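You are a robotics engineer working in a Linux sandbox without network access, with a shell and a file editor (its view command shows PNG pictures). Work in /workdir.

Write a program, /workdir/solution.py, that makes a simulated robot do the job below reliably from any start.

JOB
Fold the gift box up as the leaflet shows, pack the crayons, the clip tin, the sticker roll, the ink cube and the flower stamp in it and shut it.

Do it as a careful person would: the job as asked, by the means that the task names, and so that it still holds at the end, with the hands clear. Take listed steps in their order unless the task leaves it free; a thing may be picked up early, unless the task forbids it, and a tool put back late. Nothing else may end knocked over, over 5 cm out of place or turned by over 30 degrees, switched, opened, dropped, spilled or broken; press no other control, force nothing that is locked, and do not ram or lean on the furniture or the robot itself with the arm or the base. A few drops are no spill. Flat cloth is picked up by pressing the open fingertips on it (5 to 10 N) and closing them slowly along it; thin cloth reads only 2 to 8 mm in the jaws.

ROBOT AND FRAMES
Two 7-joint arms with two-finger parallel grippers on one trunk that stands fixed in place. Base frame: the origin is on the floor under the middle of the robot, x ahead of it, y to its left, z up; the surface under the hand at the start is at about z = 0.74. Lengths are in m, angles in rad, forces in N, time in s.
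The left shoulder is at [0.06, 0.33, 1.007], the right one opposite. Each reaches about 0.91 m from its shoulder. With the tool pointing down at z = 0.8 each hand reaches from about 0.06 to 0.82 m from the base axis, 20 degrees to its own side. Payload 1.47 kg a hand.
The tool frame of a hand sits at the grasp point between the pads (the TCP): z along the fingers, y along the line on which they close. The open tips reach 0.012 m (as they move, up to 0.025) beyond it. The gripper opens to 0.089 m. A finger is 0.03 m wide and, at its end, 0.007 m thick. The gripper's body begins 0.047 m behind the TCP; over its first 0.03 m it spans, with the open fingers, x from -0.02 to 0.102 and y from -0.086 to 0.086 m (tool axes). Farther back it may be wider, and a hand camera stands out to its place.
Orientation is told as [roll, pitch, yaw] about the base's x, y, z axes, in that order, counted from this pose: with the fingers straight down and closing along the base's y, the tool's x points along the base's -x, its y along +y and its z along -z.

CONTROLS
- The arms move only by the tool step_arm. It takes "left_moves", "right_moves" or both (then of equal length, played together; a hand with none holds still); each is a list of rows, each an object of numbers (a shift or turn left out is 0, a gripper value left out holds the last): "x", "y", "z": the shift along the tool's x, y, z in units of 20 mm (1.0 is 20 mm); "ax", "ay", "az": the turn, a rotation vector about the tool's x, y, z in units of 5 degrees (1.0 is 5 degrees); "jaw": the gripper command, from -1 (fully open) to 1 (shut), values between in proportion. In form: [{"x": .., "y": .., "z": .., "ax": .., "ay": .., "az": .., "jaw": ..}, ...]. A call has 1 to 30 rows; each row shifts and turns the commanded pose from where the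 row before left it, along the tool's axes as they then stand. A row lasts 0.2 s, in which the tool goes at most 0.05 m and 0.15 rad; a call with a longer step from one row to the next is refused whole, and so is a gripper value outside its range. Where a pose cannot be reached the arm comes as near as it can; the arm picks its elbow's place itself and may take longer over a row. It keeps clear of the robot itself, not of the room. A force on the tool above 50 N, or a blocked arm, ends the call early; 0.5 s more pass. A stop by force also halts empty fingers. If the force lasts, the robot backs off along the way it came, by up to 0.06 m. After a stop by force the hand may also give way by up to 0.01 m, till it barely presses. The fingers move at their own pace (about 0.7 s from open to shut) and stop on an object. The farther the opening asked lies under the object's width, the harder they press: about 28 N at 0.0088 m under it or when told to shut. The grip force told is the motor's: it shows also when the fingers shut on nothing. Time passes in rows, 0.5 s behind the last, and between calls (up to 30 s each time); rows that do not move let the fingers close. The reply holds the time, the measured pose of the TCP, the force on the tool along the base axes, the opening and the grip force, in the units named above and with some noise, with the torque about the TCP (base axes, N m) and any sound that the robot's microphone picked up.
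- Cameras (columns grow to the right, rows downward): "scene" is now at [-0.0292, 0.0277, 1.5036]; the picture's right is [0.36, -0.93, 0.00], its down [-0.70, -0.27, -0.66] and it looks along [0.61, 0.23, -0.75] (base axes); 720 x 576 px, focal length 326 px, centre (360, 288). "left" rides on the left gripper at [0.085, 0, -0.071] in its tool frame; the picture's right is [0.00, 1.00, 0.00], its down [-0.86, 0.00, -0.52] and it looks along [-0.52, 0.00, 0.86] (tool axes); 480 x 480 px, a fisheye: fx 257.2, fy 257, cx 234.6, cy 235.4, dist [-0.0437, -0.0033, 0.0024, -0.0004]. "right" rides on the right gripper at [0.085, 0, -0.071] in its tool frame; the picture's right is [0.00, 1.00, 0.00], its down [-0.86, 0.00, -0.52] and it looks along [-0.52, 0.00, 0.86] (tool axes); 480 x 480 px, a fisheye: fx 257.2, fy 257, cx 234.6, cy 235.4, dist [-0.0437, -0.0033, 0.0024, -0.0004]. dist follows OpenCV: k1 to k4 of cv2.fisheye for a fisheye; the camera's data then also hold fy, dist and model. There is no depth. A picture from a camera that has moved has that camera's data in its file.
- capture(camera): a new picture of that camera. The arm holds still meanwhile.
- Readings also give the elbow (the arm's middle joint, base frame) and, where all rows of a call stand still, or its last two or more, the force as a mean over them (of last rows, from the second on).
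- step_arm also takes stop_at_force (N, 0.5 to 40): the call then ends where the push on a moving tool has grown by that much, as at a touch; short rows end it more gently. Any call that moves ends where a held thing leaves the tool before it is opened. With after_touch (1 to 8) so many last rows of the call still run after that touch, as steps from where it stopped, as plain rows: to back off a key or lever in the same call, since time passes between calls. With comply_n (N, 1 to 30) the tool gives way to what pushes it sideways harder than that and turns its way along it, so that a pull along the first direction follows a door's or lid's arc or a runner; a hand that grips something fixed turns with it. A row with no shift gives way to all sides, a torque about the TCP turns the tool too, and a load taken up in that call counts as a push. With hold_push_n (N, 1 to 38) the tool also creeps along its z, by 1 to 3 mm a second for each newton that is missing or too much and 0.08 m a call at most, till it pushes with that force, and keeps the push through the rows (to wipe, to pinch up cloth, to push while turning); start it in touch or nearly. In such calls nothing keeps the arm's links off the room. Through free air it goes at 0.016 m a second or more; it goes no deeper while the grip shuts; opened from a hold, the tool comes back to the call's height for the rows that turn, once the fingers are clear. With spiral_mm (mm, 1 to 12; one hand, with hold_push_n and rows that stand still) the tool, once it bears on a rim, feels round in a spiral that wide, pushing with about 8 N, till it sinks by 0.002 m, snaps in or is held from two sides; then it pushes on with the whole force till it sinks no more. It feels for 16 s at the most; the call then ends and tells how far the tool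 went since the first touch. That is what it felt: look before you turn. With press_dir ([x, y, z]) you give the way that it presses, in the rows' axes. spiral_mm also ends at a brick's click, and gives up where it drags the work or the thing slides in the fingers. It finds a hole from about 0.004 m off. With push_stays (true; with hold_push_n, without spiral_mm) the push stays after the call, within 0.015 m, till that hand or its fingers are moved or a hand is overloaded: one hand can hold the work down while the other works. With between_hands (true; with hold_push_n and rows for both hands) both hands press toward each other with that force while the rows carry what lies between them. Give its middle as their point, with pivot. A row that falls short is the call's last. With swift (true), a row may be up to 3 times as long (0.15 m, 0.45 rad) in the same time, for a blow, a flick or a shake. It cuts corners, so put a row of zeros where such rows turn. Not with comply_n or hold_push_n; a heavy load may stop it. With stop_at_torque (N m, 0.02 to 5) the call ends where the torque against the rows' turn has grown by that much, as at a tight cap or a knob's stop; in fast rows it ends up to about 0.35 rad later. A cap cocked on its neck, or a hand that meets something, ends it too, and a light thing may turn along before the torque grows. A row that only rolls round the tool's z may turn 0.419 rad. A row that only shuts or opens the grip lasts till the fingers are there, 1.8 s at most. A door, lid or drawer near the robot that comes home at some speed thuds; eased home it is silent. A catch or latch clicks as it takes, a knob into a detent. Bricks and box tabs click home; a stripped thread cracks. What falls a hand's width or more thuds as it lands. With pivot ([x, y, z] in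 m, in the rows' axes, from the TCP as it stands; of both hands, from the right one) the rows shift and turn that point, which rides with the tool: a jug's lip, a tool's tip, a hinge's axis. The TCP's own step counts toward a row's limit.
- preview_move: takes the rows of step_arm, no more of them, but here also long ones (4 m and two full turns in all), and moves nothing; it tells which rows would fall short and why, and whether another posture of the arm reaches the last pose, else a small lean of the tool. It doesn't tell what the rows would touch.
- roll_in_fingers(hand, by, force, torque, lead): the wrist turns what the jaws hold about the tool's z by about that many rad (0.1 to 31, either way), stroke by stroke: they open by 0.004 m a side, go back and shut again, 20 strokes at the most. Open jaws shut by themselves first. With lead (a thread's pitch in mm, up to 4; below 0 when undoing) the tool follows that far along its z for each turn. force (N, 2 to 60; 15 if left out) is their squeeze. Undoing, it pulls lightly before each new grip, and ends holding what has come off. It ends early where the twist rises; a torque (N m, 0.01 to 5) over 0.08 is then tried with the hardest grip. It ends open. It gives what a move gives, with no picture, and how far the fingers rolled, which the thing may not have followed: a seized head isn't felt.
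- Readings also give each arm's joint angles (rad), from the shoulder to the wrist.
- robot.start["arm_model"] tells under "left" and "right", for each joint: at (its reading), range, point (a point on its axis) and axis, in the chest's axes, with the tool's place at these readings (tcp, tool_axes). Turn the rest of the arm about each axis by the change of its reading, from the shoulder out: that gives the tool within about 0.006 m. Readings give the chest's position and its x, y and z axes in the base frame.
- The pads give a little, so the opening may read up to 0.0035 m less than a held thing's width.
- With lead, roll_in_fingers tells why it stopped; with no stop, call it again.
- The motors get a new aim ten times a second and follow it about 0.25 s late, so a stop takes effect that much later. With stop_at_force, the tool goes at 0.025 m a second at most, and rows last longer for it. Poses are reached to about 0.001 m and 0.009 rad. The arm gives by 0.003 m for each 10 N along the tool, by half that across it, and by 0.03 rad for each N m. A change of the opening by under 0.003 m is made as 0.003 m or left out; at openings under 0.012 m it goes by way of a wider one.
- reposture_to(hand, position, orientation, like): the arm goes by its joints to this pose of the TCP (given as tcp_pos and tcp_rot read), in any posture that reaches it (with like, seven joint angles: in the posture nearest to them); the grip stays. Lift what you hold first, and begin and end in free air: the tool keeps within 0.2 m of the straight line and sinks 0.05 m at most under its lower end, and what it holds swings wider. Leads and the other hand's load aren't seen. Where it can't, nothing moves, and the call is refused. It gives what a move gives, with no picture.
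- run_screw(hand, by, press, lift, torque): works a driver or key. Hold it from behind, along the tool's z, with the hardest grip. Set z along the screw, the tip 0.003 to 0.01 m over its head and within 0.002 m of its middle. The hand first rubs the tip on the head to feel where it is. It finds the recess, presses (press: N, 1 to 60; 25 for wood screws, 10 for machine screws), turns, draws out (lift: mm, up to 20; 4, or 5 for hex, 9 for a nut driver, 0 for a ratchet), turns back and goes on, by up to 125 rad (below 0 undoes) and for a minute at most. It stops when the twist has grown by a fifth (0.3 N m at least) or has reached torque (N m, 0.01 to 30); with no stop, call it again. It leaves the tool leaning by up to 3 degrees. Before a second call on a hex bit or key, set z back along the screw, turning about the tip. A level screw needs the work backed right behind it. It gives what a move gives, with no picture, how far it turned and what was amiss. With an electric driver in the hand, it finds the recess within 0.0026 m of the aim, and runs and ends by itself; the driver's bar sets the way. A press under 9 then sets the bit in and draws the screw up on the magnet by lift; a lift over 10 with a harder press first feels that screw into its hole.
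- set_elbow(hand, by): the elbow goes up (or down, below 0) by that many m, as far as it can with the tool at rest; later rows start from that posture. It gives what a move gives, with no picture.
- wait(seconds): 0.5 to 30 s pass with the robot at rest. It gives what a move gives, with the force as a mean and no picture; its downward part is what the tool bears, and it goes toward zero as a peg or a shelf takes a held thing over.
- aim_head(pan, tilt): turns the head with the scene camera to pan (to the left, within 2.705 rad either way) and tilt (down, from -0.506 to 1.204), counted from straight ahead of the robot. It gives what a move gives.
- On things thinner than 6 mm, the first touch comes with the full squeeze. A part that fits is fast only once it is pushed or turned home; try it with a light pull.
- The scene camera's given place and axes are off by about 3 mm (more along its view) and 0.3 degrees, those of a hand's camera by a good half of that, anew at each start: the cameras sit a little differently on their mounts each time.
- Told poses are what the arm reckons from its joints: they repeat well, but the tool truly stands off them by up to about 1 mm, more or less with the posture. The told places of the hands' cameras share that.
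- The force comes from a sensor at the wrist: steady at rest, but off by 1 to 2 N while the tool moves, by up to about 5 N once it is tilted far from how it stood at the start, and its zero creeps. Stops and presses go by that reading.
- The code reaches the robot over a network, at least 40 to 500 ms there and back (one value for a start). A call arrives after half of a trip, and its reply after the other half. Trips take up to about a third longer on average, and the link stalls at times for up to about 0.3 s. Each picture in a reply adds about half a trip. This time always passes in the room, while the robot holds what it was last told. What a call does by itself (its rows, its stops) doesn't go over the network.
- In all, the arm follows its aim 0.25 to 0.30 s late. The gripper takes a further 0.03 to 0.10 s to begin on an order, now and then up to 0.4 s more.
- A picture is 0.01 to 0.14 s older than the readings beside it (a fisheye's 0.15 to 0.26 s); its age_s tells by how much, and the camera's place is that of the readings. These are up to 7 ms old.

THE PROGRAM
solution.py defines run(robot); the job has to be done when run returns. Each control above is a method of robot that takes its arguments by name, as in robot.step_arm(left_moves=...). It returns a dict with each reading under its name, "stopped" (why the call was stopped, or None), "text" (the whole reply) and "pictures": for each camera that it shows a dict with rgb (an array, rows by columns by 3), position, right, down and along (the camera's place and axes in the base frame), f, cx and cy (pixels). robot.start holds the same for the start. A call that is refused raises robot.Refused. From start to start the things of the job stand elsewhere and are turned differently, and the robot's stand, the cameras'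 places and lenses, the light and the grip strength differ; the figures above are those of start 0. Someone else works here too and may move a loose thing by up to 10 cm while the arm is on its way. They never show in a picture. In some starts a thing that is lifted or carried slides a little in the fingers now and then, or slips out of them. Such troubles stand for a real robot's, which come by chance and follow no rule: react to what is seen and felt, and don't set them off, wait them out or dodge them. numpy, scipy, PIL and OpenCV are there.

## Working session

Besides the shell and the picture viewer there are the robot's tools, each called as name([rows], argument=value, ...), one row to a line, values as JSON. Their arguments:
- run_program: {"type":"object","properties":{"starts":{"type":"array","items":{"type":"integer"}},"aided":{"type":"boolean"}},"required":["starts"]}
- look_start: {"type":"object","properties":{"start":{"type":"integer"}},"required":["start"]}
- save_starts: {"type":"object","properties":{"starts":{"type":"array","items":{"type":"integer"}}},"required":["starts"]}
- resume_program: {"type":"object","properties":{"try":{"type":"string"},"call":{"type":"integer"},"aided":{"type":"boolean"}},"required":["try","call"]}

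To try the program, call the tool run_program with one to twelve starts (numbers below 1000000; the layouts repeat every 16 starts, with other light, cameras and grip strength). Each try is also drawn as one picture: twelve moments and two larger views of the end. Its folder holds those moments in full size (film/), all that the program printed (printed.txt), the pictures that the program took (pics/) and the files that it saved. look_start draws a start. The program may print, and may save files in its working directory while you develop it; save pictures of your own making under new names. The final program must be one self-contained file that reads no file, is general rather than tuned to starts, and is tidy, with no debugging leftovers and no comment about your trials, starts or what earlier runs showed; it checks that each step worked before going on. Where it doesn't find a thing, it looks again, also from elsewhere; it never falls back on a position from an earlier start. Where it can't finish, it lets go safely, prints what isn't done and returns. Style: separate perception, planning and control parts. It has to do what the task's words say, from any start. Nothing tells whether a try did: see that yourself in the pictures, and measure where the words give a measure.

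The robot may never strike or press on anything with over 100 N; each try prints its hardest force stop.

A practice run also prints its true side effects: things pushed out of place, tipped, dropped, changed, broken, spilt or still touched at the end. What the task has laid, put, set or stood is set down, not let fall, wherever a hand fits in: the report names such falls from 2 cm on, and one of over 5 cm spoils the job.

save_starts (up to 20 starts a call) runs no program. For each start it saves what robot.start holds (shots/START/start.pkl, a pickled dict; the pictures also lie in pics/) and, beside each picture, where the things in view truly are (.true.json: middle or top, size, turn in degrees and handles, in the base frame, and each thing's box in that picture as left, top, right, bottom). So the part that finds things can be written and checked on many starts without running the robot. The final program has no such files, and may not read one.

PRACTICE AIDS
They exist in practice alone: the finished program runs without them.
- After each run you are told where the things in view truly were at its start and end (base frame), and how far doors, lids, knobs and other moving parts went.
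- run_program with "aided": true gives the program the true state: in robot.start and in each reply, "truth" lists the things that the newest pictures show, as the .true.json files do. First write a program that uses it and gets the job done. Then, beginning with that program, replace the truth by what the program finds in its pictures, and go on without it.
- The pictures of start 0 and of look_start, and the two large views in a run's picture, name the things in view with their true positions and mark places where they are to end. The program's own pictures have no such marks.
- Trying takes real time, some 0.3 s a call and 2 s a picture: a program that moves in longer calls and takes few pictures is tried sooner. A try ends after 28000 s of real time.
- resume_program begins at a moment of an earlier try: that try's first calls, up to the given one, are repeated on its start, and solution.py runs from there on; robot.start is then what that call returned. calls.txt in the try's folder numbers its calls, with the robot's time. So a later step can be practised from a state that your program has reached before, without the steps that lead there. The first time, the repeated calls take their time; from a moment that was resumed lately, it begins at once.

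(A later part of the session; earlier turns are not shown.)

```bash
cd /workdir; sed -n 84,106p src/p1_see.py; cat src/p2_plan.py
```

```text
            scale = angle * np.polyval([*self.dist[::-1], 1.0], angle ** 2) / radius
        return self.centre + self.focal * q[..., :2] * scale[..., None]

    def ray(self, pixel):
        """The direction in which a pixel looks, leaving the lens's small distortion aside."""
        offset = (pixel - self.centre) / self.focal
        radius = max(np.linalg.norm(offset), 1e-9)
        angle = np.arctan(radius) if self.dist is None else radius
        return self.axes @ vec(*offset * np.sin(angle) / radius, np.cos(angle))

    def pixel_size(self, point):
        return np.linalg.norm(point - self.position) / self.focal[0]

    def shows(self, points, box):
        """Which points lie in the picture with neither a finger nor the box in front of them."""
        visible = sample(self.lit, self.project(points)) > 0.3
        if box:
            *points, eye = (np.vstack([points, self.position]) - vec(*box.place[:2], 0)) @ turn(Z, box.place[2])
            visible &= ~Edges.covered(np.array(points), eye, panel_frames(box.folds), "floor")
        return visible

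    def from_above(self, image, origin, shape, cell, height):
        """`image` laid on the level plane at `height`: a grid with x along rows and y along columns."""

# ======================================================================================
# Planning
# ======================================================================================

SHOULDER = {"left": vec(60, 330, 267), "right": vec(60, -330, 267)}
WRIST_BACK, WRIST_ASIDE = 271.0, 76.0
ARM_FOLDED, ARM_STRETCHED = 134.0, 649.0
WRIST_TURN = 356.0


def blank_outline():
    """Points round the flat blank and along its middle."""
    points = Box((0, 0, 0)).points()
    outer = points[(np.abs(points[:, 1]) > 105) | (np.abs(points[:, 0] - 60) > 190)][::4]
    return np.vstack([outer, np.outer(range(-80, 221, 60), U)])


def flat(*points):
    return np.c_[points, np.zeros(len(points))]


# In the box's frame: what must lie on the table, and the room that the left hand takes beside the box.
FOOTING = flat((-75, 92), (-75, -92), (0, 160), (0, -160), (282, 0))
LEFT_ROOM = flat((-110, 320), (-50, 320), (10, 320), (60, 310), (95, 270), (130, 230), (155, 195), (0, 200), (80, 200))
BLANK = blank_outline()
WALLS_AND_LID = np.vstack([BLANK[BLANK[:, 0] > 120], flat(*itertools.product(range(-90, 91, 45), (-115, 0, 115)))])

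# For each stage of the job, the room that it takes and the poses that are hardest to reach.
Stage = namedtuple("Stage", "room left right")
SIDES_STAGE = Stage(
    np.vstack([BLANK, LEFT_ROOM, flat(*((u, -160) for u in range(-90, 91, 30)), (-120, -140), (120, -140))]),
    [Pose(vec(-114, 95, 8), ori(0, -10))], [Pose(vec(93, -91, 103), ori())])
FRONT_STAGE = Stage(
    np.vstack([WALLS_AND_LID, LEFT_ROOM, flat((-166, -90), (-166, 90), (-215, 0))]),
    [Pose(vec(-67, 58, 43), ori(180, -30))],
    [Pose(vec(-180, 6, 57), ori(90, 24, -28)), Pose(vec(-61, 0, 12), ori(90, 14, 8))])
LID_STAGE = Stage(
    np.vstack([WALLS_AND_LID, LEFT_ROOM, flat((195, -140), (175, 160), (235, 115), (295, 70))]),
    [Pose(vec(-72, 48, 20), ori(-90, -22, -12)), Pose(vec(250, 0, 220), ori(90, -8))],
    [Pose(vec(113, -116, 138), turn(Z, 60) @ ori(90, 20)), Pose(vec(46, -70, 140), turn(Z, -125) @ ori(-90, 20)),
     Pose(vec(-32, 50, 60), ori(-180, 0, -14))])


def wrist_offset(hand, pose, place):
    """From the shoulder to the wrist, and the tool's axis, for a box at `place` (or at each of many)."""
    wrist, ahead = np.moveaxis(placed([pose.backed(WRIST_BACK).tip, pose.backed(WRIST_BACK - 1).tip], place), -2, 0)
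    return wrist - SHOULDER[hand], ahead - wrist


def reach_margin(hand, pose, place):
    """By how much the arm's length allows this pose."""
    offset, axis = wrist_offset(hand, pose, place)
    along = (offset * axis).sum(-1)
    distance = np.hypot(np.sqrt((offset ** 2).sum(-1) - along ** 2) - WRIST_ASIDE, along)
    return np.minimum(ARM_STRETCHED - distance, distance - ARM_FOLDED)


def wrist_turn(pose, place):
    """How far the right arm's last joint is turned from its lower end in this pose."""
    offset, _ = wrist_offset("right", pose, place)
    return np.degrees(np.arctan2(offset[..., 1], offset[..., 0])) - attitude("right", pose.axes)[2] - place[..., 2]


def place_margin(table, stage, places):
    """The least spare room, to other things, the table's edge and the arms' reach, of a box at these places."""
    margins = [table.read(table.room, placed(stage.room, places)).min(-1),
               table.read(table.edge, placed(FOOTING, places)).min(-1) + 5]
    margins += [reach_margin(hand, pose, places) - 5 for hand in SIDE for pose in getattr(stage, hand)]
    margins += [3 * (WRIST_TURN - wrist_turn(pose, places)) for pose in stage.right]
    return np.min(margins, 0)


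def choose_place(table, stage, start):
    """The best place for the box in this stage of the job, not needlessly far from `start`."""
    places = np.array(list(itertools.product(range(340, 580, 6), range(-40, 380, 6), range(-15, 16, 3))), float)
    margin = place_margin(table, stage, places)
    way = np.linalg.norm((places - start) * [1, 1, 2], axis=1)
    return places[np.argmax(np.minimum(margin, 30) + 0.1 * margin - 0.25 * np.abs(places[:, 2]) - 0.08 * way)]


def slide_route(table, start, goal):
    """Places by way of which the blank slides from start to goal, keeping off other things."""
    detours = np.array(list(itertools.product(range(-60, 61, 15), range(-60, 61, 15), (-12, -6, 0, 6, 12))), float)
    vias = (start + goal) / 2 + detours
    share = np.linspace(0.2, 1, 5)[:, None, None]
    route = np.concatenate([start + (vias - start) * share, goal + (vias - goal) * share])
    room = table.read(table.room, placed(BLANK, route)).min(-1)
    footing = table.read(table.edge, placed(FOOTING[2:], route)).min(-1) - 20
    cost = np.clip(20 - np.minimum(room, footing), 0, None).sum(0) + 0.1 * np.linalg.norm(detours * [1, 1, 3], axis=1)
    return [vias[cost.argmin()], goal]


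def slide_grips(places):
    """Poses, in the box's frame, from which both hands reach its side flaps at all these places."""
    grips = {}
    for hand, side in SIDE.items():
        options = []
        for u, roll, pitch in itertools.product((0, -30, -50), (8, 16, 25, 33), (0, -10, -20)):
            axes = turn(Z, -places[0][2]) @ ori(10 + 10 * side, -roll * side, pitch)
            pose = Pose(vec(u, 114 * side, CARD + tip_drop(axes)), axes, 0)
            margin = reach_margin(hand, pose.shifted(Z * 35), np.array(places)).min()
            options.append((min(margin, 40) + 0.2 * u + 0.5 * pitch - 0.3 * abs(roll - 20 + 6 * side), pose))
        grips[hand] = max(options, key=lambda option: option[0])[1]
    return grips


# Where each thing goes in the box: u, v and yaw.
SPOTS = {
    "crayons": (25, -43, -90),
    "clip tin": (23, 25, 0),
    "sticker roll": (-29, 49, 0),
    "ink cube": (-29, -5, 0),
    "flower stamp": (-29, -54, 0),
}
GRIP_HEIGHT = 6.0
Transfer = namedtuple("Transfer", "pick put")


def at_spot(lie, spot):
    points, due = lie.points(), lying(lie.name, spot, spot[2]).points()
    return (points.min(0) > due.min(0) - [7, 7, 12]).all() and (points.max(0) < due.max(0) + [8, 7, 9]).all()


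def stowed(lie, spare=0.0):
    """Whether a thing lies in the box and out of the way of the lid, the tuck and the wings."""
    points = lie.points()
    return (points.min(0) > [spare - 56, spare - 85, -10]).all() and (points.max(0) < [72 - 2 * spare, 85 - spare, 41]).all()


def spot_in_box(name, others):
    """The thing's own spot, or if something lies there, the nearest one with room."""
    def merit(spot):
        lie = lying(name, spot, spot[2])
        gap = np.linalg.norm(lie.points()[:, None, :2] - taken, axis=2).min(initial=np.inf)
        return min(gap, 4 if spot == own else 8) * 15 + 61 * (spot == own) - np.hypot(*np.subtract(spot, own)[:2]) / 4

    own, taken = SPOTS[name], np.vstack([np.zeros((0, 2))] + [other.points()[:, :2] for other in others if stowed(other, -20)])
    spots = [(u, v, own[2]) for u, v in itertools.product(range(-33, 46, 6), range(-66, 67, 6))]
    return max([own] + [spot for spot in spots if stowed(lying(name, spot, spot[2]), 5)], key=merit)


def hand_clearance(pose, points):
    """The distance of the nearest of these points from the fingers, what is between them, the body and the camera."""
    x, y, z = ((points - pose.tip) @ pose.axes).T
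    y, back = np.abs(y) - pose.opening / 2, -z
    finger = np.max([np.abs(x) - 15, y - 7 - 0.3 * back, -back], 0)
    body = np.max([np.abs(x) - 20, y - 42, 59 - back], 0)
    camera = np.max([-x, x - 102, y + pose.opening / 2 - 40, 59 - back], 0)
    over_table = pose.backed(59).tip[2] + min(102 * pose.axes[2, 0], 0) - 86 * abs(pose.axes[2, 1]) - 15
    return min(np.min([finger, body, camera]), over_table)


def finger_tips(pose):
    return pose.tip + np.outer((1, -1), pose.axes[:, 1]) * (pose.opening / 2 + 4)


def vantages(point, box):
    """Three poses in reach from which the right hand's camera sees round this point of the box's frame."""
    poses = []
    for yaw in (-135, -45, -205):
        options = [Pose(vec(min(point[0], 60) + u, point[1] + v, 150), ori(yaw, 10), 89.0)
                   for u, v in itertools.product((0, -40, 40, -80), repeat=2)]
        poses.append(max(options, key=lambda p: min(reach_margin("right", p, box.place), 25)
                         - np.linalg.norm((p.tip - point)[:2]) / 10))
    return poses


def grasps(lie):
    """Ways to take a thing: what speaks against each, the hand's pose, and its lean against the level thing."""
    thing = THINGS[lie.name]
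    *tilt, heading = attitude("right", lie.axes @ (TOOL_DOWN if lie.axes[2, 2] > 0 else np.eye(3)))
    for share, lean, yaw, offset, gap in itertools.product(
            (0, 0.5, 1) if lie.tilt() > 12 else (0,), (0, 7, -7, 14, -14, 21, -21), range(0, 360, thing.symmetry),
            (0, 12, -12) if thing.length > 50 else (0, 8, -8), (18, 10)):
        level = turn(vec(*tilt, 0), share) @ ori(heading + yaw)
        axes = level @ turn(V, lean)
        tip = lie.middle + level @ vec(offset, 0, thing.height / 2 - GRIP_HEIGHT - 8 * sind(abs(lean)))
        tip[2] = max(tip[2], FLOOR + 4 + tip_drop(axes, thing.width + gap))
        askew = np.degrees(np.arcsin(min(abs(axes[:, 1] @ lie.axes[:, 2]), 1)))
        cost = abs(lean) + abs(offset) + (18 - gap) + 0.2 * share * lie.tilt() + askew / 2 + 3 * max(0, askew - 35)
        yield cost, Pose(tip, axes, thing.width + gap), lean


def settled(put, lie, pick, spot):
    """`put` shifted so that the thing, taken at `pick`, stands at the spot."""
    held = lie.moved(pick, put)
    return put.shifted(vec(*spot[:2] - held.middle[:2], CARD - held.points()[:, 2].min()))


def plan_transfer(lie, spot, obstacles, box):
    """How to take the thing and set it down at the spot, clear of these points."""
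    def spare_reach(pose, rise):
        usable = 5 < wrist_turn(pose, box.place) < 300
        return reach_margin("right", pose.shifted(Z * rise), box.place) if usable else -np.inf

    def crowding(pose, least):
        clearance = hand_clearance(pose, obstacles)
        return max(0, least + 5 - clearance) + 8 * max(0, least - clearance) + 20 * max(0, -clearance)

    thing, best = THINGS[lie.name], (np.inf, None)
    for cost, pick, lean in sorted(grasps(lie), key=lambda grasp: grasp[0]):
        if cost > best[0]:
            break
        pick_yaw = attitude("right", pick.axes)[2]
        cost += abs(pick_yaw) / 30 + crowding(pick, 3)
        yaws = range(spot[2], spot[2] + 360, max(thing.symmetry, 45)) if cost < best[0] else ()
        for yaw, put_lean in itertools.product(yaws, range(-42, 43, 14) if lie.tilt() > 12 else [lean]):
            put = settled(Pose(np.zeros(3), ori(yaw) @ turn(V, put_lean), thing.width + 6), lie, pick, spot)
            reach, tilt = min(spare_reach(pick, 65), spare_reach(put, 55)), lie.moved(pick, put).tilt()
            total = (cost + 1.5 * max(0, 20 - reach) + crowding(put, 2) + 0.6 * tilt + 2 * max(0, tilt - 45)
                     + 0.3 * abs(put_lean - lean) + abs(pick_yaw - attitude("right", put.axes)[2]) / 30)
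            if reach > 2 and total < best[0]:
                best = total, Transfer(pick, put)
    if best[1] is None:
        raise Failed(f"the hand cannot reach the {lie.name}")
    return best[1]


def crowder(pick, others):
    """The one of these things that leaves the fingers no room at `pick`, or None."""
    return next((other for other in others if hand_clearance(pick, other.points()) < 1.5), None)


def free_spot(lie, obstacles, box, table):
    """A spot on the tray, not far from the thing, with room all round it."""
    points = lie.middle + flat(*itertools.product(range(-120, 121, 8), repeat=2))
    gap = np.linalg.norm(points[:, None, :2] - obstacles[:, :2], axis=2).min(1)
    depth = -table.read(table.room, placed(points, box.place))
    reach = [reach_margin("right", Pose(point + Z * 65, ori()), box.place) for point in points]
    margin = np.min([gap - 50, 2 * (depth - 45), reach], 0)
    merit = np.minimum(margin, 5) - np.linalg.norm(points - lie.middle, axis=1) / 20
    return (*points[merit.argmax(), :2], 0)
```

```bash
cd /workdir; cat src/p3_hands.py; cat src/p5_pack.py; cat src/p6_run.py
```

```text
# ======================================================================================
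# Control: the hands
# ======================================================================================

OPEN = 89.0
ROWS_PER_CALL = 30
JOINT_GIVE = np.diag([0.5, 0.9, 1.9, 1.0, 2.2, 1.4, 1.0])
TOOL_GIVE = np.diag([0.18, 0.18, 0.25])


def finger_length(opening):
    """From the TCP to the fingertips, which swing forward as the jaws shut."""
    swing = np.linspace(48.7, 0, 50)
    gap = 2 * (9 + 35.465 * cosd(swing) - 42.039 * sind(swing))
    return np.interp(opening, gap, 35.465 * sind(swing) + 42.039 * cosd(swing)) - 30.039


def tcp(pose):
    return pose.backed(finger_length(pose.opening)).tip


def between(hand, a, b, share):
    x, y, yaw = attitude(hand, a.axes) * (1 - share) + attitude(hand, b.axes) * share
    return Pose(a.tip * (1 - share) + b.tip * share, turn(vec(x, y, 0), 1) @ ori(yaw),
                a.opening if a.opening == b.opening else a.opening * (1 - share) + b.opening * share)


def row(a, b):
    """The row of step_arm that leads from one pose to the next."""
    shift, swing = a.axes.T @ (tcp(b) - tcp(a)), Rotation.from_matrix(a.axes.T @ b.axes).as_rotvec()
    values = dict(zip(("x", "y", "z", "ax", "ay", "az"), np.r_[shift / 20, np.degrees(swing) / 5].round(6).tolist()))
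    return values if a.opening == b.opening else {**values, "jaw": float(np.clip(1 - 2 * b.opening / OPEN, -1, 1))}


class Hands:
    """Both arms. Poses and forces are given in the frame at `place`, which is the box's once it is known."""

    def __init__(self, robot):
        self.robot, self.reading, self.model = robot, robot.start, robot.start.get("arm_model")
        self.place, self.clicks, self.carrying = np.zeros(3), 0, False
        self.aims = {hand: self._measured(hand, self.opening(hand)) for hand in SIDE}

    def call(self, control, **arguments):
        try:
            reply = getattr(self.robot, control)(**arguments)
        except self.robot.Refused as refusal:
            raise Failed(f"{control} is refused: {refusal}") from refusal
        self.clicks += sum(line.count("click") for line in re.findall(r"heard:.*", reply["text"]))
        if "left_tcp_pos" in reply:
            self.reading = reply
        return reply

    def picture(self, camera):
        return self.call("capture", camera=camera)["pictures"][camera]

    def _measured(self, hand, opening):
        axes = Rotation.from_euler("xyz", self.reading[hand + "_tcp_rot"]).as_matrix() @ TOOL_DOWN
        point = np.array(self.reading[hand + "_tcp_pos"]) * 1000 - TABLE_TOP
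        return Pose(point + axes[:, 2] * finger_length(opening), axes, opening)

    def aim(self, hand):
        return self.aims[hand].into(self.place)

    def pose(self, hand):
        return self._measured(hand, self.aims[hand].opening).into(self.place)

    def force(self, hand):
        return turn(Z, -self.place[2]) @ self.reading[hand + "_ft_force"]

    def opening(self, hand):
        return self.reading[hand + "_opening"] * 1000

    def give(self, hand):
        """How far the fingertips yield to a force, as a matrix in mm per N."""
        model, rotation, shift, joints = self.model[hand], np.eye(3), np.zeros(3), []
        changes = np.subtract(self.reading[hand + "_joint angles"], model["at"])
        for point, axis, change in zip(model["point"], model["axis"], changes):
            point, axis = rotation @ point + shift, rotation @ axis
            joints.append((point, axis))
            swing = turn(axis, np.degrees(change))
            rotation, shift = swing @ rotation, swing @ (shift - point) + point
        tool = rotation @ np.transpose(model["tool_axes"])
        tip = rotation @ model["tcp"] + shift + tool[:, 2] * finger_length(0) / 1000
        levers = np.transpose([np.cross(axis, tip - point) for point, axis in joints])
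        frame = turn(Z, self.place[2])
        return frame.T @ (levers @ JOINT_GIVE @ levers.T + tool @ TOOL_GIVE @ tool.T) @ frame

    def _complete(self, hand, path, count, ease):
        """The path in the table frame, from the present aim on, with nothing left out."""
        poses = [self.aim(hand)]
        for pose in path + path[-1:] * (count - len(path)):
            poses.append(Pose(*(old if new is None else new for old, new in zip(poses[-1], pose))))
        if ease:
            back = poses[-2].tip - poses[-1].tip
            poses[-1:-1] = [poses[-1].shifted(back * min(share, gap / max(np.linalg.norm(back), 1e-6)))
                            for gap, share in ((25, 0.6), (11, 0.35), (4, 0.15), (1.5, 0.05))]
        return [self.aims[hand]] + [pose.out_of(self.place) for pose in poses[1:]]

    def go(self, step=40, swing=8.0, still=0, ease=False, touch=None, **paths):
        """Move the named hands together, each through a pose or a list of poses.

        A row goes at most `step` mm and `swing` degrees; `still` rows of rest follow; `ease` slows
        down toward the end. With `touch` the move ends at that force; the result tells if it did.
        """
        paths = {hand: path if isinstance(path, list) else [path] for hand, path in paths.items()}
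        count = max(map(len, paths.values()))
        paths = {hand: self._complete(hand, path, count, ease) for hand, path in paths.items()}
        frames = []
        for legs in zip(*(zip(path, path[1:]) for path in paths.values())):
            rows = 1
            for hand, (a, b) in zip(paths, legs):
                change = np.abs(attitude(hand, b.axes) - attitude(hand, a.axes))
                angle = np.linalg.norm(change) + 0.3 * min(change[2], np.linalg.norm(change[:2]))
                rows = max(rows, int(np.ceil(max(np.linalg.norm(tcp(b) - tcp(a)) / step, angle / swing) - 1e-6)))
            frames += [{hand: between(hand, a, b, k / rows) for hand, (a, b) in zip(paths, legs)}
                       for k in range(1, rows + 1)]
        return self._play(frames + frames[-1:] * still, {"stop_at_force": touch} if touch else {})

    def _play(self, frames, options):
        while frames:
            batch = frames[:ROWS_PER_CALL]
            moves = {hand + "_moves": [row(a[hand], b[hand]) for a, b in zip([self.aims] + batch, batch)]
                     for hand in batch[0]}
            reply = self.call("step_arm", **moves, **options)
            stop, wanted = reply["stopped"] or "", dict(self.aims)
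            done = int(re.search(r"row (\d+)", stop).group(1)) if re.search(r"row \d", stop) else len(batch)
            self.aims.update(batch[done - 1])
            if stop or "out of reach" in reply["text"]:
                self.aims = {hand: self._measured(hand, self.aims[hand].opening) for hand in SIDE}
            if "out of reach" in reply["text"]:
                raise Failed("a pose is out of reach")
            if "as much as was asked" in stop:
                return True
            if stop and (self.carrying or "left the tool" not in stop):
                raise Failed(stop)
            frames = [{**wanted, **frame} for frame in frames[done - 1:]] if stop else frames[done:]
            if stop:
                self.aims = {hand: aim.opened(aim.opening + 1e-6) for hand, aim in self.aims.items()}
        return False

    def reposture(self, hand, joints=None):
        """In free air, go to the present aim by the joints; that also clears what error the rows have built up."""
        aim = self.aims[hand]
        with contextlib.suppress(Failed):
            self.call("reposture_to", hand=hand, position=((tcp(aim) + TABLE_TOP) / 1000).tolist(),
                      orientation=Rotation.from_matrix(aim.axes @ TOOL_DOWN).as_euler("xyz").tolist(),
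                      like=list(joints or self.reading[hand + "_joint angles"]))

    def set_right_elbow(self, outward=1.3):
        """Up and a little to one side, where the shoulder's joints are far from their ends."""
        aim = self.aims["right"]
        x, y, _ = aim.backed(WRIST_BACK).tip - SHOULDER["right"]
        bearing = np.arctan2(y, x)
        roll = np.clip(bearing - np.pi - np.radians(attitude("right", aim.axes)[2]), -2.9, 2.9)
        self.reposture("right", [float(bearing) - outward, 0.5, outward, 2.1, -outward / 4, 0.9, float(roll)])

    def press(self, force, **poses):
        """Come down on these poses and press there."""
        self.go(**{hand: pose.shifted(Z) for hand, pose in poses.items()}, ease=True)
        self.go(**{hand: [pose, pose.shifted(-self.give(hand) @ Z * force)] for hand, pose in poses.items()},
                step=3, still=1)

    def bear(self, hand, force):
        """Add a downward push to what the hand holds."""
        self.go(**{hand: self.aim(hand).shifted(-self.give(hand) @ Z * force)}, step=3)

    def lift(self, *hands, by=Z * 70):
        """Take the push off first, so that nothing is dragged, and then rise."""
        self.go(**{hand: [Pose(self.pose(hand).tip + shift) for shift in (0, Z * 12, by)] for hand in hands}, step=25)

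    def seek(self, hand, direction, force, zero):
        """Creep along `direction` until the hand pushes with this force; `zero` is the reading when free."""
        for _ in range(8):
            push = (zero - self.force(hand)) @ direction
            if 0.7 * force - 0.3 < push < 1.1 * force + 1.5:
                return
            shift = self.give(hand) @ direction * (force - push) if push > 0.6 else direction * 1.2
            self.go(**{hand: self.aim(hand).shifted(shift)}, still=2)
        raise Failed(f"the {hand} hand feels nothing to push on")

    def expect_grip(self, hand, least, most, what):
        if not least <= self.opening(hand) <= most:
            raise Failed(f"the {hand} hand has not got hold of {what}")

    def let_go(self, hand):
        """Loosen the grip and draw the fingers back."""
        pose = self.pose(hand)
        loose = pose.opened(max(pose.opening, min(self.opening(hand) + 32, OPEN)))
        self.go(**{hand: [pose, loose, loose, loose, loose.backed(np.clip(230 - pose.tip[2], 0, 60))]}, step=15)


# ---- Packing ----

HOVER, CARRY, CROSS = 65.0, 29.0, 49.0
SEARCH_PLACES = flat((0, -240), (0, -110), (0, 10), (-110, -200), (110, -200), (0, -360))


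def look_round(work, name, place):
    """Look at a place from two or three sides: the thing if the views agree on it, and each view's matches."""
    point, views, matches = lying(name, place).into(work.box.place).middle, [], []
    for pose in vantages(point, work.box):
        views.append(work.view(pose))
        matches.append(find_thing(views[-1], name, place, 200, work.box))
        found = triangulate(matches, work.box)
        if found or len(views) == 2 and not any(matches):
            break
    work.hands.set_right_elbow()
    if abs(point[0]) < HALF_DEPTH and abs(point[1]) < HALF_WIDTH:
        work.believe(measure_box(views, work.box) or work.box)
    for other, last in work.things.items():
        if other != name:
            seen = triangulate([find_thing(view, other, last.middle, 120, work.box) for view in views[:2]], work.box)
            work.things[other] = seen.lie if seen else last
    return found, sum(matches, [])


def locate(work, name):
    """See how the thing lies; if it is not where it was, look all round."""
    places = list(placed(SEARCH_PLACES, work.box.place))
    for place in [work.things[name].middle] + places if name in work.things else places:
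        for _ in range(2):
            found, matches = look_round(work, name, place)
            if found and np.linalg.norm((found.lie.middle - place)[:2]) < 80:
                work.things[name] = found.lie
                return found.lie.into(work.box.place)
            if not matches:
                break
            place = (found or min(matches, key=lambda m: m.misfit)).lie.middle
    raise Failed(f"no picture shows the {name}")


def others_than(work, name):
    return [lie.into(work.box.place) for lie in work.things.values() if lie.name != name]


def obstacles_to(work, name):
    return np.vstack([Box((0, 0, 0), work.box.folds).points(), *work.bumps,
                      *(other.points() for other in others_than(work, name))])


def reach_for(work, name, spot, movable):
    """Bring the open fingers round the thing, looking on the way whether it still lies there.

    A `movable` thing that is in the fingers' way is set aside first. The result is None if the
    thing has fallen into the box where it does no harm, and the fingers have no room round it.
    """
    def still_there():
        return overhang(work.view(), work.things[name]) < 5 + lie.tilt() / 10

    hands = work.hands
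    for _ in range(5):
        lie = locate(work, name)
        obstacles = obstacles_to(work, name)
        pick, put = plan_transfer(lie, spot, obstacles, work.box)
        if stowed(lie) and hand_clearance(pick, obstacles) < 0:
            return None
        other = crowder(pick, [other for other in others_than(work, name) if other.name in movable])
        if other:
            transfer(work, other.name, free_spot(other, obstacles_to(work, other.name), work.box, work.table))
            continue
        hands.go(right=pick.shifted(Z * HOVER), still=1)
        if not still_there():
            continue
        hands.go(right=pick.shifted(Z * 28), still=1)
        if hands.go(right=pick, touch=8, still=1):
            pick = hands.pose("right").shifted(Z * 0.5)
        if still_there():
            if pick.tip[2] < lie.middle[2] + 4 + lie.tilt() / 6:
                return Transfer(pick, settled(put, lie, pick, spot))
            work.bumps.append(finger_tips(pick))
        hands.go(right=[pick.shifted(Z * 15), pick.shifted(Z * HOVER)])
    raise Failed(f"the fingers do not get round the {name}")


def carry(work, name, pick, put):
    """Take the thing, carry it low, and bring it down till it stands."""
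    def check_grip():
        hands.expect_grip("right", width - 7, width + 4, "the " + name)

    hands, width = work.hands, THINGS[name].width
    hands.go(right=[pick.opened(width + 2), pick.opened(width - 9)], still=2)
    work.bumps.append(finger_tips(pick))
    check_grip()
    work.bumps.clear()
    hands.carrying, held = True, put.opened(width - 9)
    gate = held.shifted(V * (-HALF_WIDTH - 55 - put.tip[1]))
    if pick.tip[1] < gate.tip[1] < put.tip[1]:
        route = [Pose(pick.tip + Z * CARRY), gate.shifted(Z * CARRY), gate.shifted(Z * CROSS)]
    else:
        route = [Pose(pick.tip + Z * CROSS)]
    hands.go(right=route + [held.shifted(Z * CROSS)], step=25, still=1)
    check_grip()
    box = measure_box([work.view()], work.box)
    if box and not near(box.place, work.box.place, 5, 3):
        work.believe(box)
    hands.go(right=[held.shifted(Z * CROSS), held.shifted(Z * 26)], still=1)
    hands.go(right=Pose(vec(*put.tip[:2], CARD + 2 + tip_drop(put.axes))), touch=4, still=1)


def set_down(work, name, opening):
    """Lower what the right hand still holds till it stands, open the fingers and rise."""
    hands, pose = work.hands, work.hands.pose("right")
    if hands.carrying:
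        hands.carrying, work.things[name] = False, lying(name, pose.out_of(hands.place).tip)
        if pose.tip[2] > CARD + GRIP_HEIGHT + 7 and hands.opening("right") > pose.opening + 2:
            hands.go(right=Pose(pose.tip * [1, 1, 0] + Z * GRIP_HEIGHT), touch=3, still=1)
    down = hands.pose("right").opened(max(opening, hands.opening("right")))
    hands.go(right=[down] * 3 + [down.shifted(Z * 15), Pose(down.tip * [1, 1, 0] + Z * (HOVER + 30))])


def transfer(work, name, spot, movable=()):
    way = reach_for(work, name, spot, movable)
    if way:
        try:
            carry(work, name, *way)
        finally:
            set_down(work, name, way.put.opening)


def pack(work, name):
    names = list(THINGS)
    for _ in range(2):
        spot = spot_in_box(name, others_than(work, name))
        transfer(work, name, spot, names[names.index(name) + 1:])
        lie = locate(work, name)
        if at_spot(lie, spot):
            break
    if not stowed(lie):
        raise Failed(f"the {name} did not come to lie well inside the box")


def check_packing(work):
    """Pack again whatever has been pushed into the lid's way since it was put in."""
    for name in THINGS:
        if not stowed(work.things[name].into(work.box.place)) and not stowed(locate(work, name)):
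            pack(work, name)


# ---- Shutting ----

def on_lid(back, lid, along):
    return polar(polar(BACK_HINGE, U, back, WALL), U, back + lid, along, -SKIN)


def shut(work):
    """Push the lid over from behind, while the right hand guides the tuck in behind the front wall."""
    def guide(u, z, lean):
        axes = turn(V, -lean) @ ori(0, 18)
        return Pose(vec(u, 0, z + tip_drop(ori(0, 18), 24)) + axes[:, 0] * 15, axes, 24)

    def behind(back):
        return pad_at(on_lid(back, 0, LID_LENGTH) + vec(8, 0, -22), ori(90, -8), 0, U)

    def pushing(lid, along, lean, opening=68):
        axes, outward = turn(V, lean) @ ori(90), polar(0, U, 90 + lid, 0, -1)
        return pad_at(on_lid(90, lid, along) + outward * max(0, -7 * axes[:, 1] @ outward), axes, opening, U)

    def tipping(lid):
        marks = (0, 20, 35, 50, 58, 64)
        return pushing(lid, np.interp(lid, marks, (108, 105, 88, 68, 60, 56)),
                       np.interp(lid, marks, (5, 12, 20, 26, 29, 29)), min(68, 3.4 * lid))

    def astride(lid, force):
        lean = np.degrees(np.arccos((74 - on_lid(90, lid, 62)[0]) / 68))
        return pushing(lid, 62, lean).shifted(-give @ Z * force)

    hands = work.hands
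    waiting, first = guide(-74, 22, 18), behind(min(work.box.angle("back"), 40) - 5)
    hands.reposture("left")
    hands.go(right=[Pose(vec(-60, -130, 130)), waiting.backed(70)])
    hands.go(right=[waiting.shifted(-U * 8), waiting], ease=True)
    hands.go(left=first.shifted(vec(25, 0, 140)))
    hands.go(left=first.shifted(U * 25))
    with contextlib.suppress(Failed):
        hands.call("set_elbow", hand="left", by=0.15)
    hands.go(left=[first] + [behind(back) for back in range(40, 91, 5)], step=20)
    hands.go(left=[tipping(lid) for lid in range(4, 65, 4)], step=20)
    give = hands.give("left")
    hands.go(left=astride(64, 3), step=4, still=1)
    hands.go(right=[guide(-92, 35, 15), guide(-94, 92, 5), guide(-86, 92, 5)], step=20)
    hands.go(right=[guide(u, z, 5) for u, z in ((-77, 83), (-67, 75), (-57, 70), (-49, 68))], step=6, still=1)
    for lid, force, u, z in ((69, 4, -53, 58), (74, 5, -57, 50), (78, 6, -60, 49), (81, 6, -62, 49)):
        hands.go(left=astride(lid, force), right=guide(u, z, 5), step=4, still=1)
    hands.go(right=[guide(-80, 55, 10), guide(-90, 110, 10)])
    hands.go(left=[astride(85, 7), astride(85, 7), astride(90, 8)], step=4, still=2)
    off = astride(90, 0)
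    hands.go(left=[off, off.shifted(vec(5, 0, 8)), off.shifted(vec(25, 0, 70))], step=15)
    hands.go(left=Pose(vec(40, 220, 230), ori(60, -10)), right=FROM_FRONT)
    work.box.folds.update({"tuck": 88, "left wing": 90, "right wing": 90})
    work.look([FROM_FRONT, FROM_SIDE], {"back": 89, "lid": 92})
    if work.box.angle("back") + work.box.angle("lid") < 176:
        raise Failed("the lid does not stay shut")


# ======================================================================================
# Run
# ======================================================================================

# Each step with the folds to measure anew before it is tried again, and the number of tries.
Step = namedtuple("Step", "task action folds tries")
STEPS = [
    Step("lay the box out", lay_out, None, 3),
    Step("crease the side flaps", crease_sides, ["left side", "right side"], 3),
    Step("fold the side walls up", fold_sides, ["left side", "right side"], 3),
    Step("fold the left ears in", fold_left_ears, ["left side", *ears("left")], 3),
    Step("fold the right ears in", fold_right_ears, ["right side", *ears("right")], 3),
    Step("fold and latch the front wall", fold_front, ["front"], 1),
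    Step("fold back wall, wings and tuck", fold_lid, ["back"], 1),
    *(Step(f"pack the {name}", functools.partial(pack, name=name), [], 5) for name in THINGS),
    Step("check the packing", check_packing, [], 3),
    Step("shut the lid", shut, ["back", "lid"], 1),
]


def attempt(work, step):
    """Do the step; after a mishap let go, look at the box and try again. Tells whether it worked."""
    for count in range(step.tries):
        try:
            if count and step.folds is not None:
                work.look([FROM_TOP, FROM_SIDE], {name: work.box.angle(name) for name in step.folds})
            step.action(work)
            return True
        except Failed as trouble:
            print(f"Trouble while trying to {step.task}: {trouble}.")
            work.withdraw()
    return False


def run(robot):
    work = Work(robot)
    for index, step in enumerate(STEPS):
        if not attempt(work, step):
            print("Not done:", "; ".join(step.task for step in STEPS[index:]) + ".")
            return
    print("The box is folded, packed and shut.")
```

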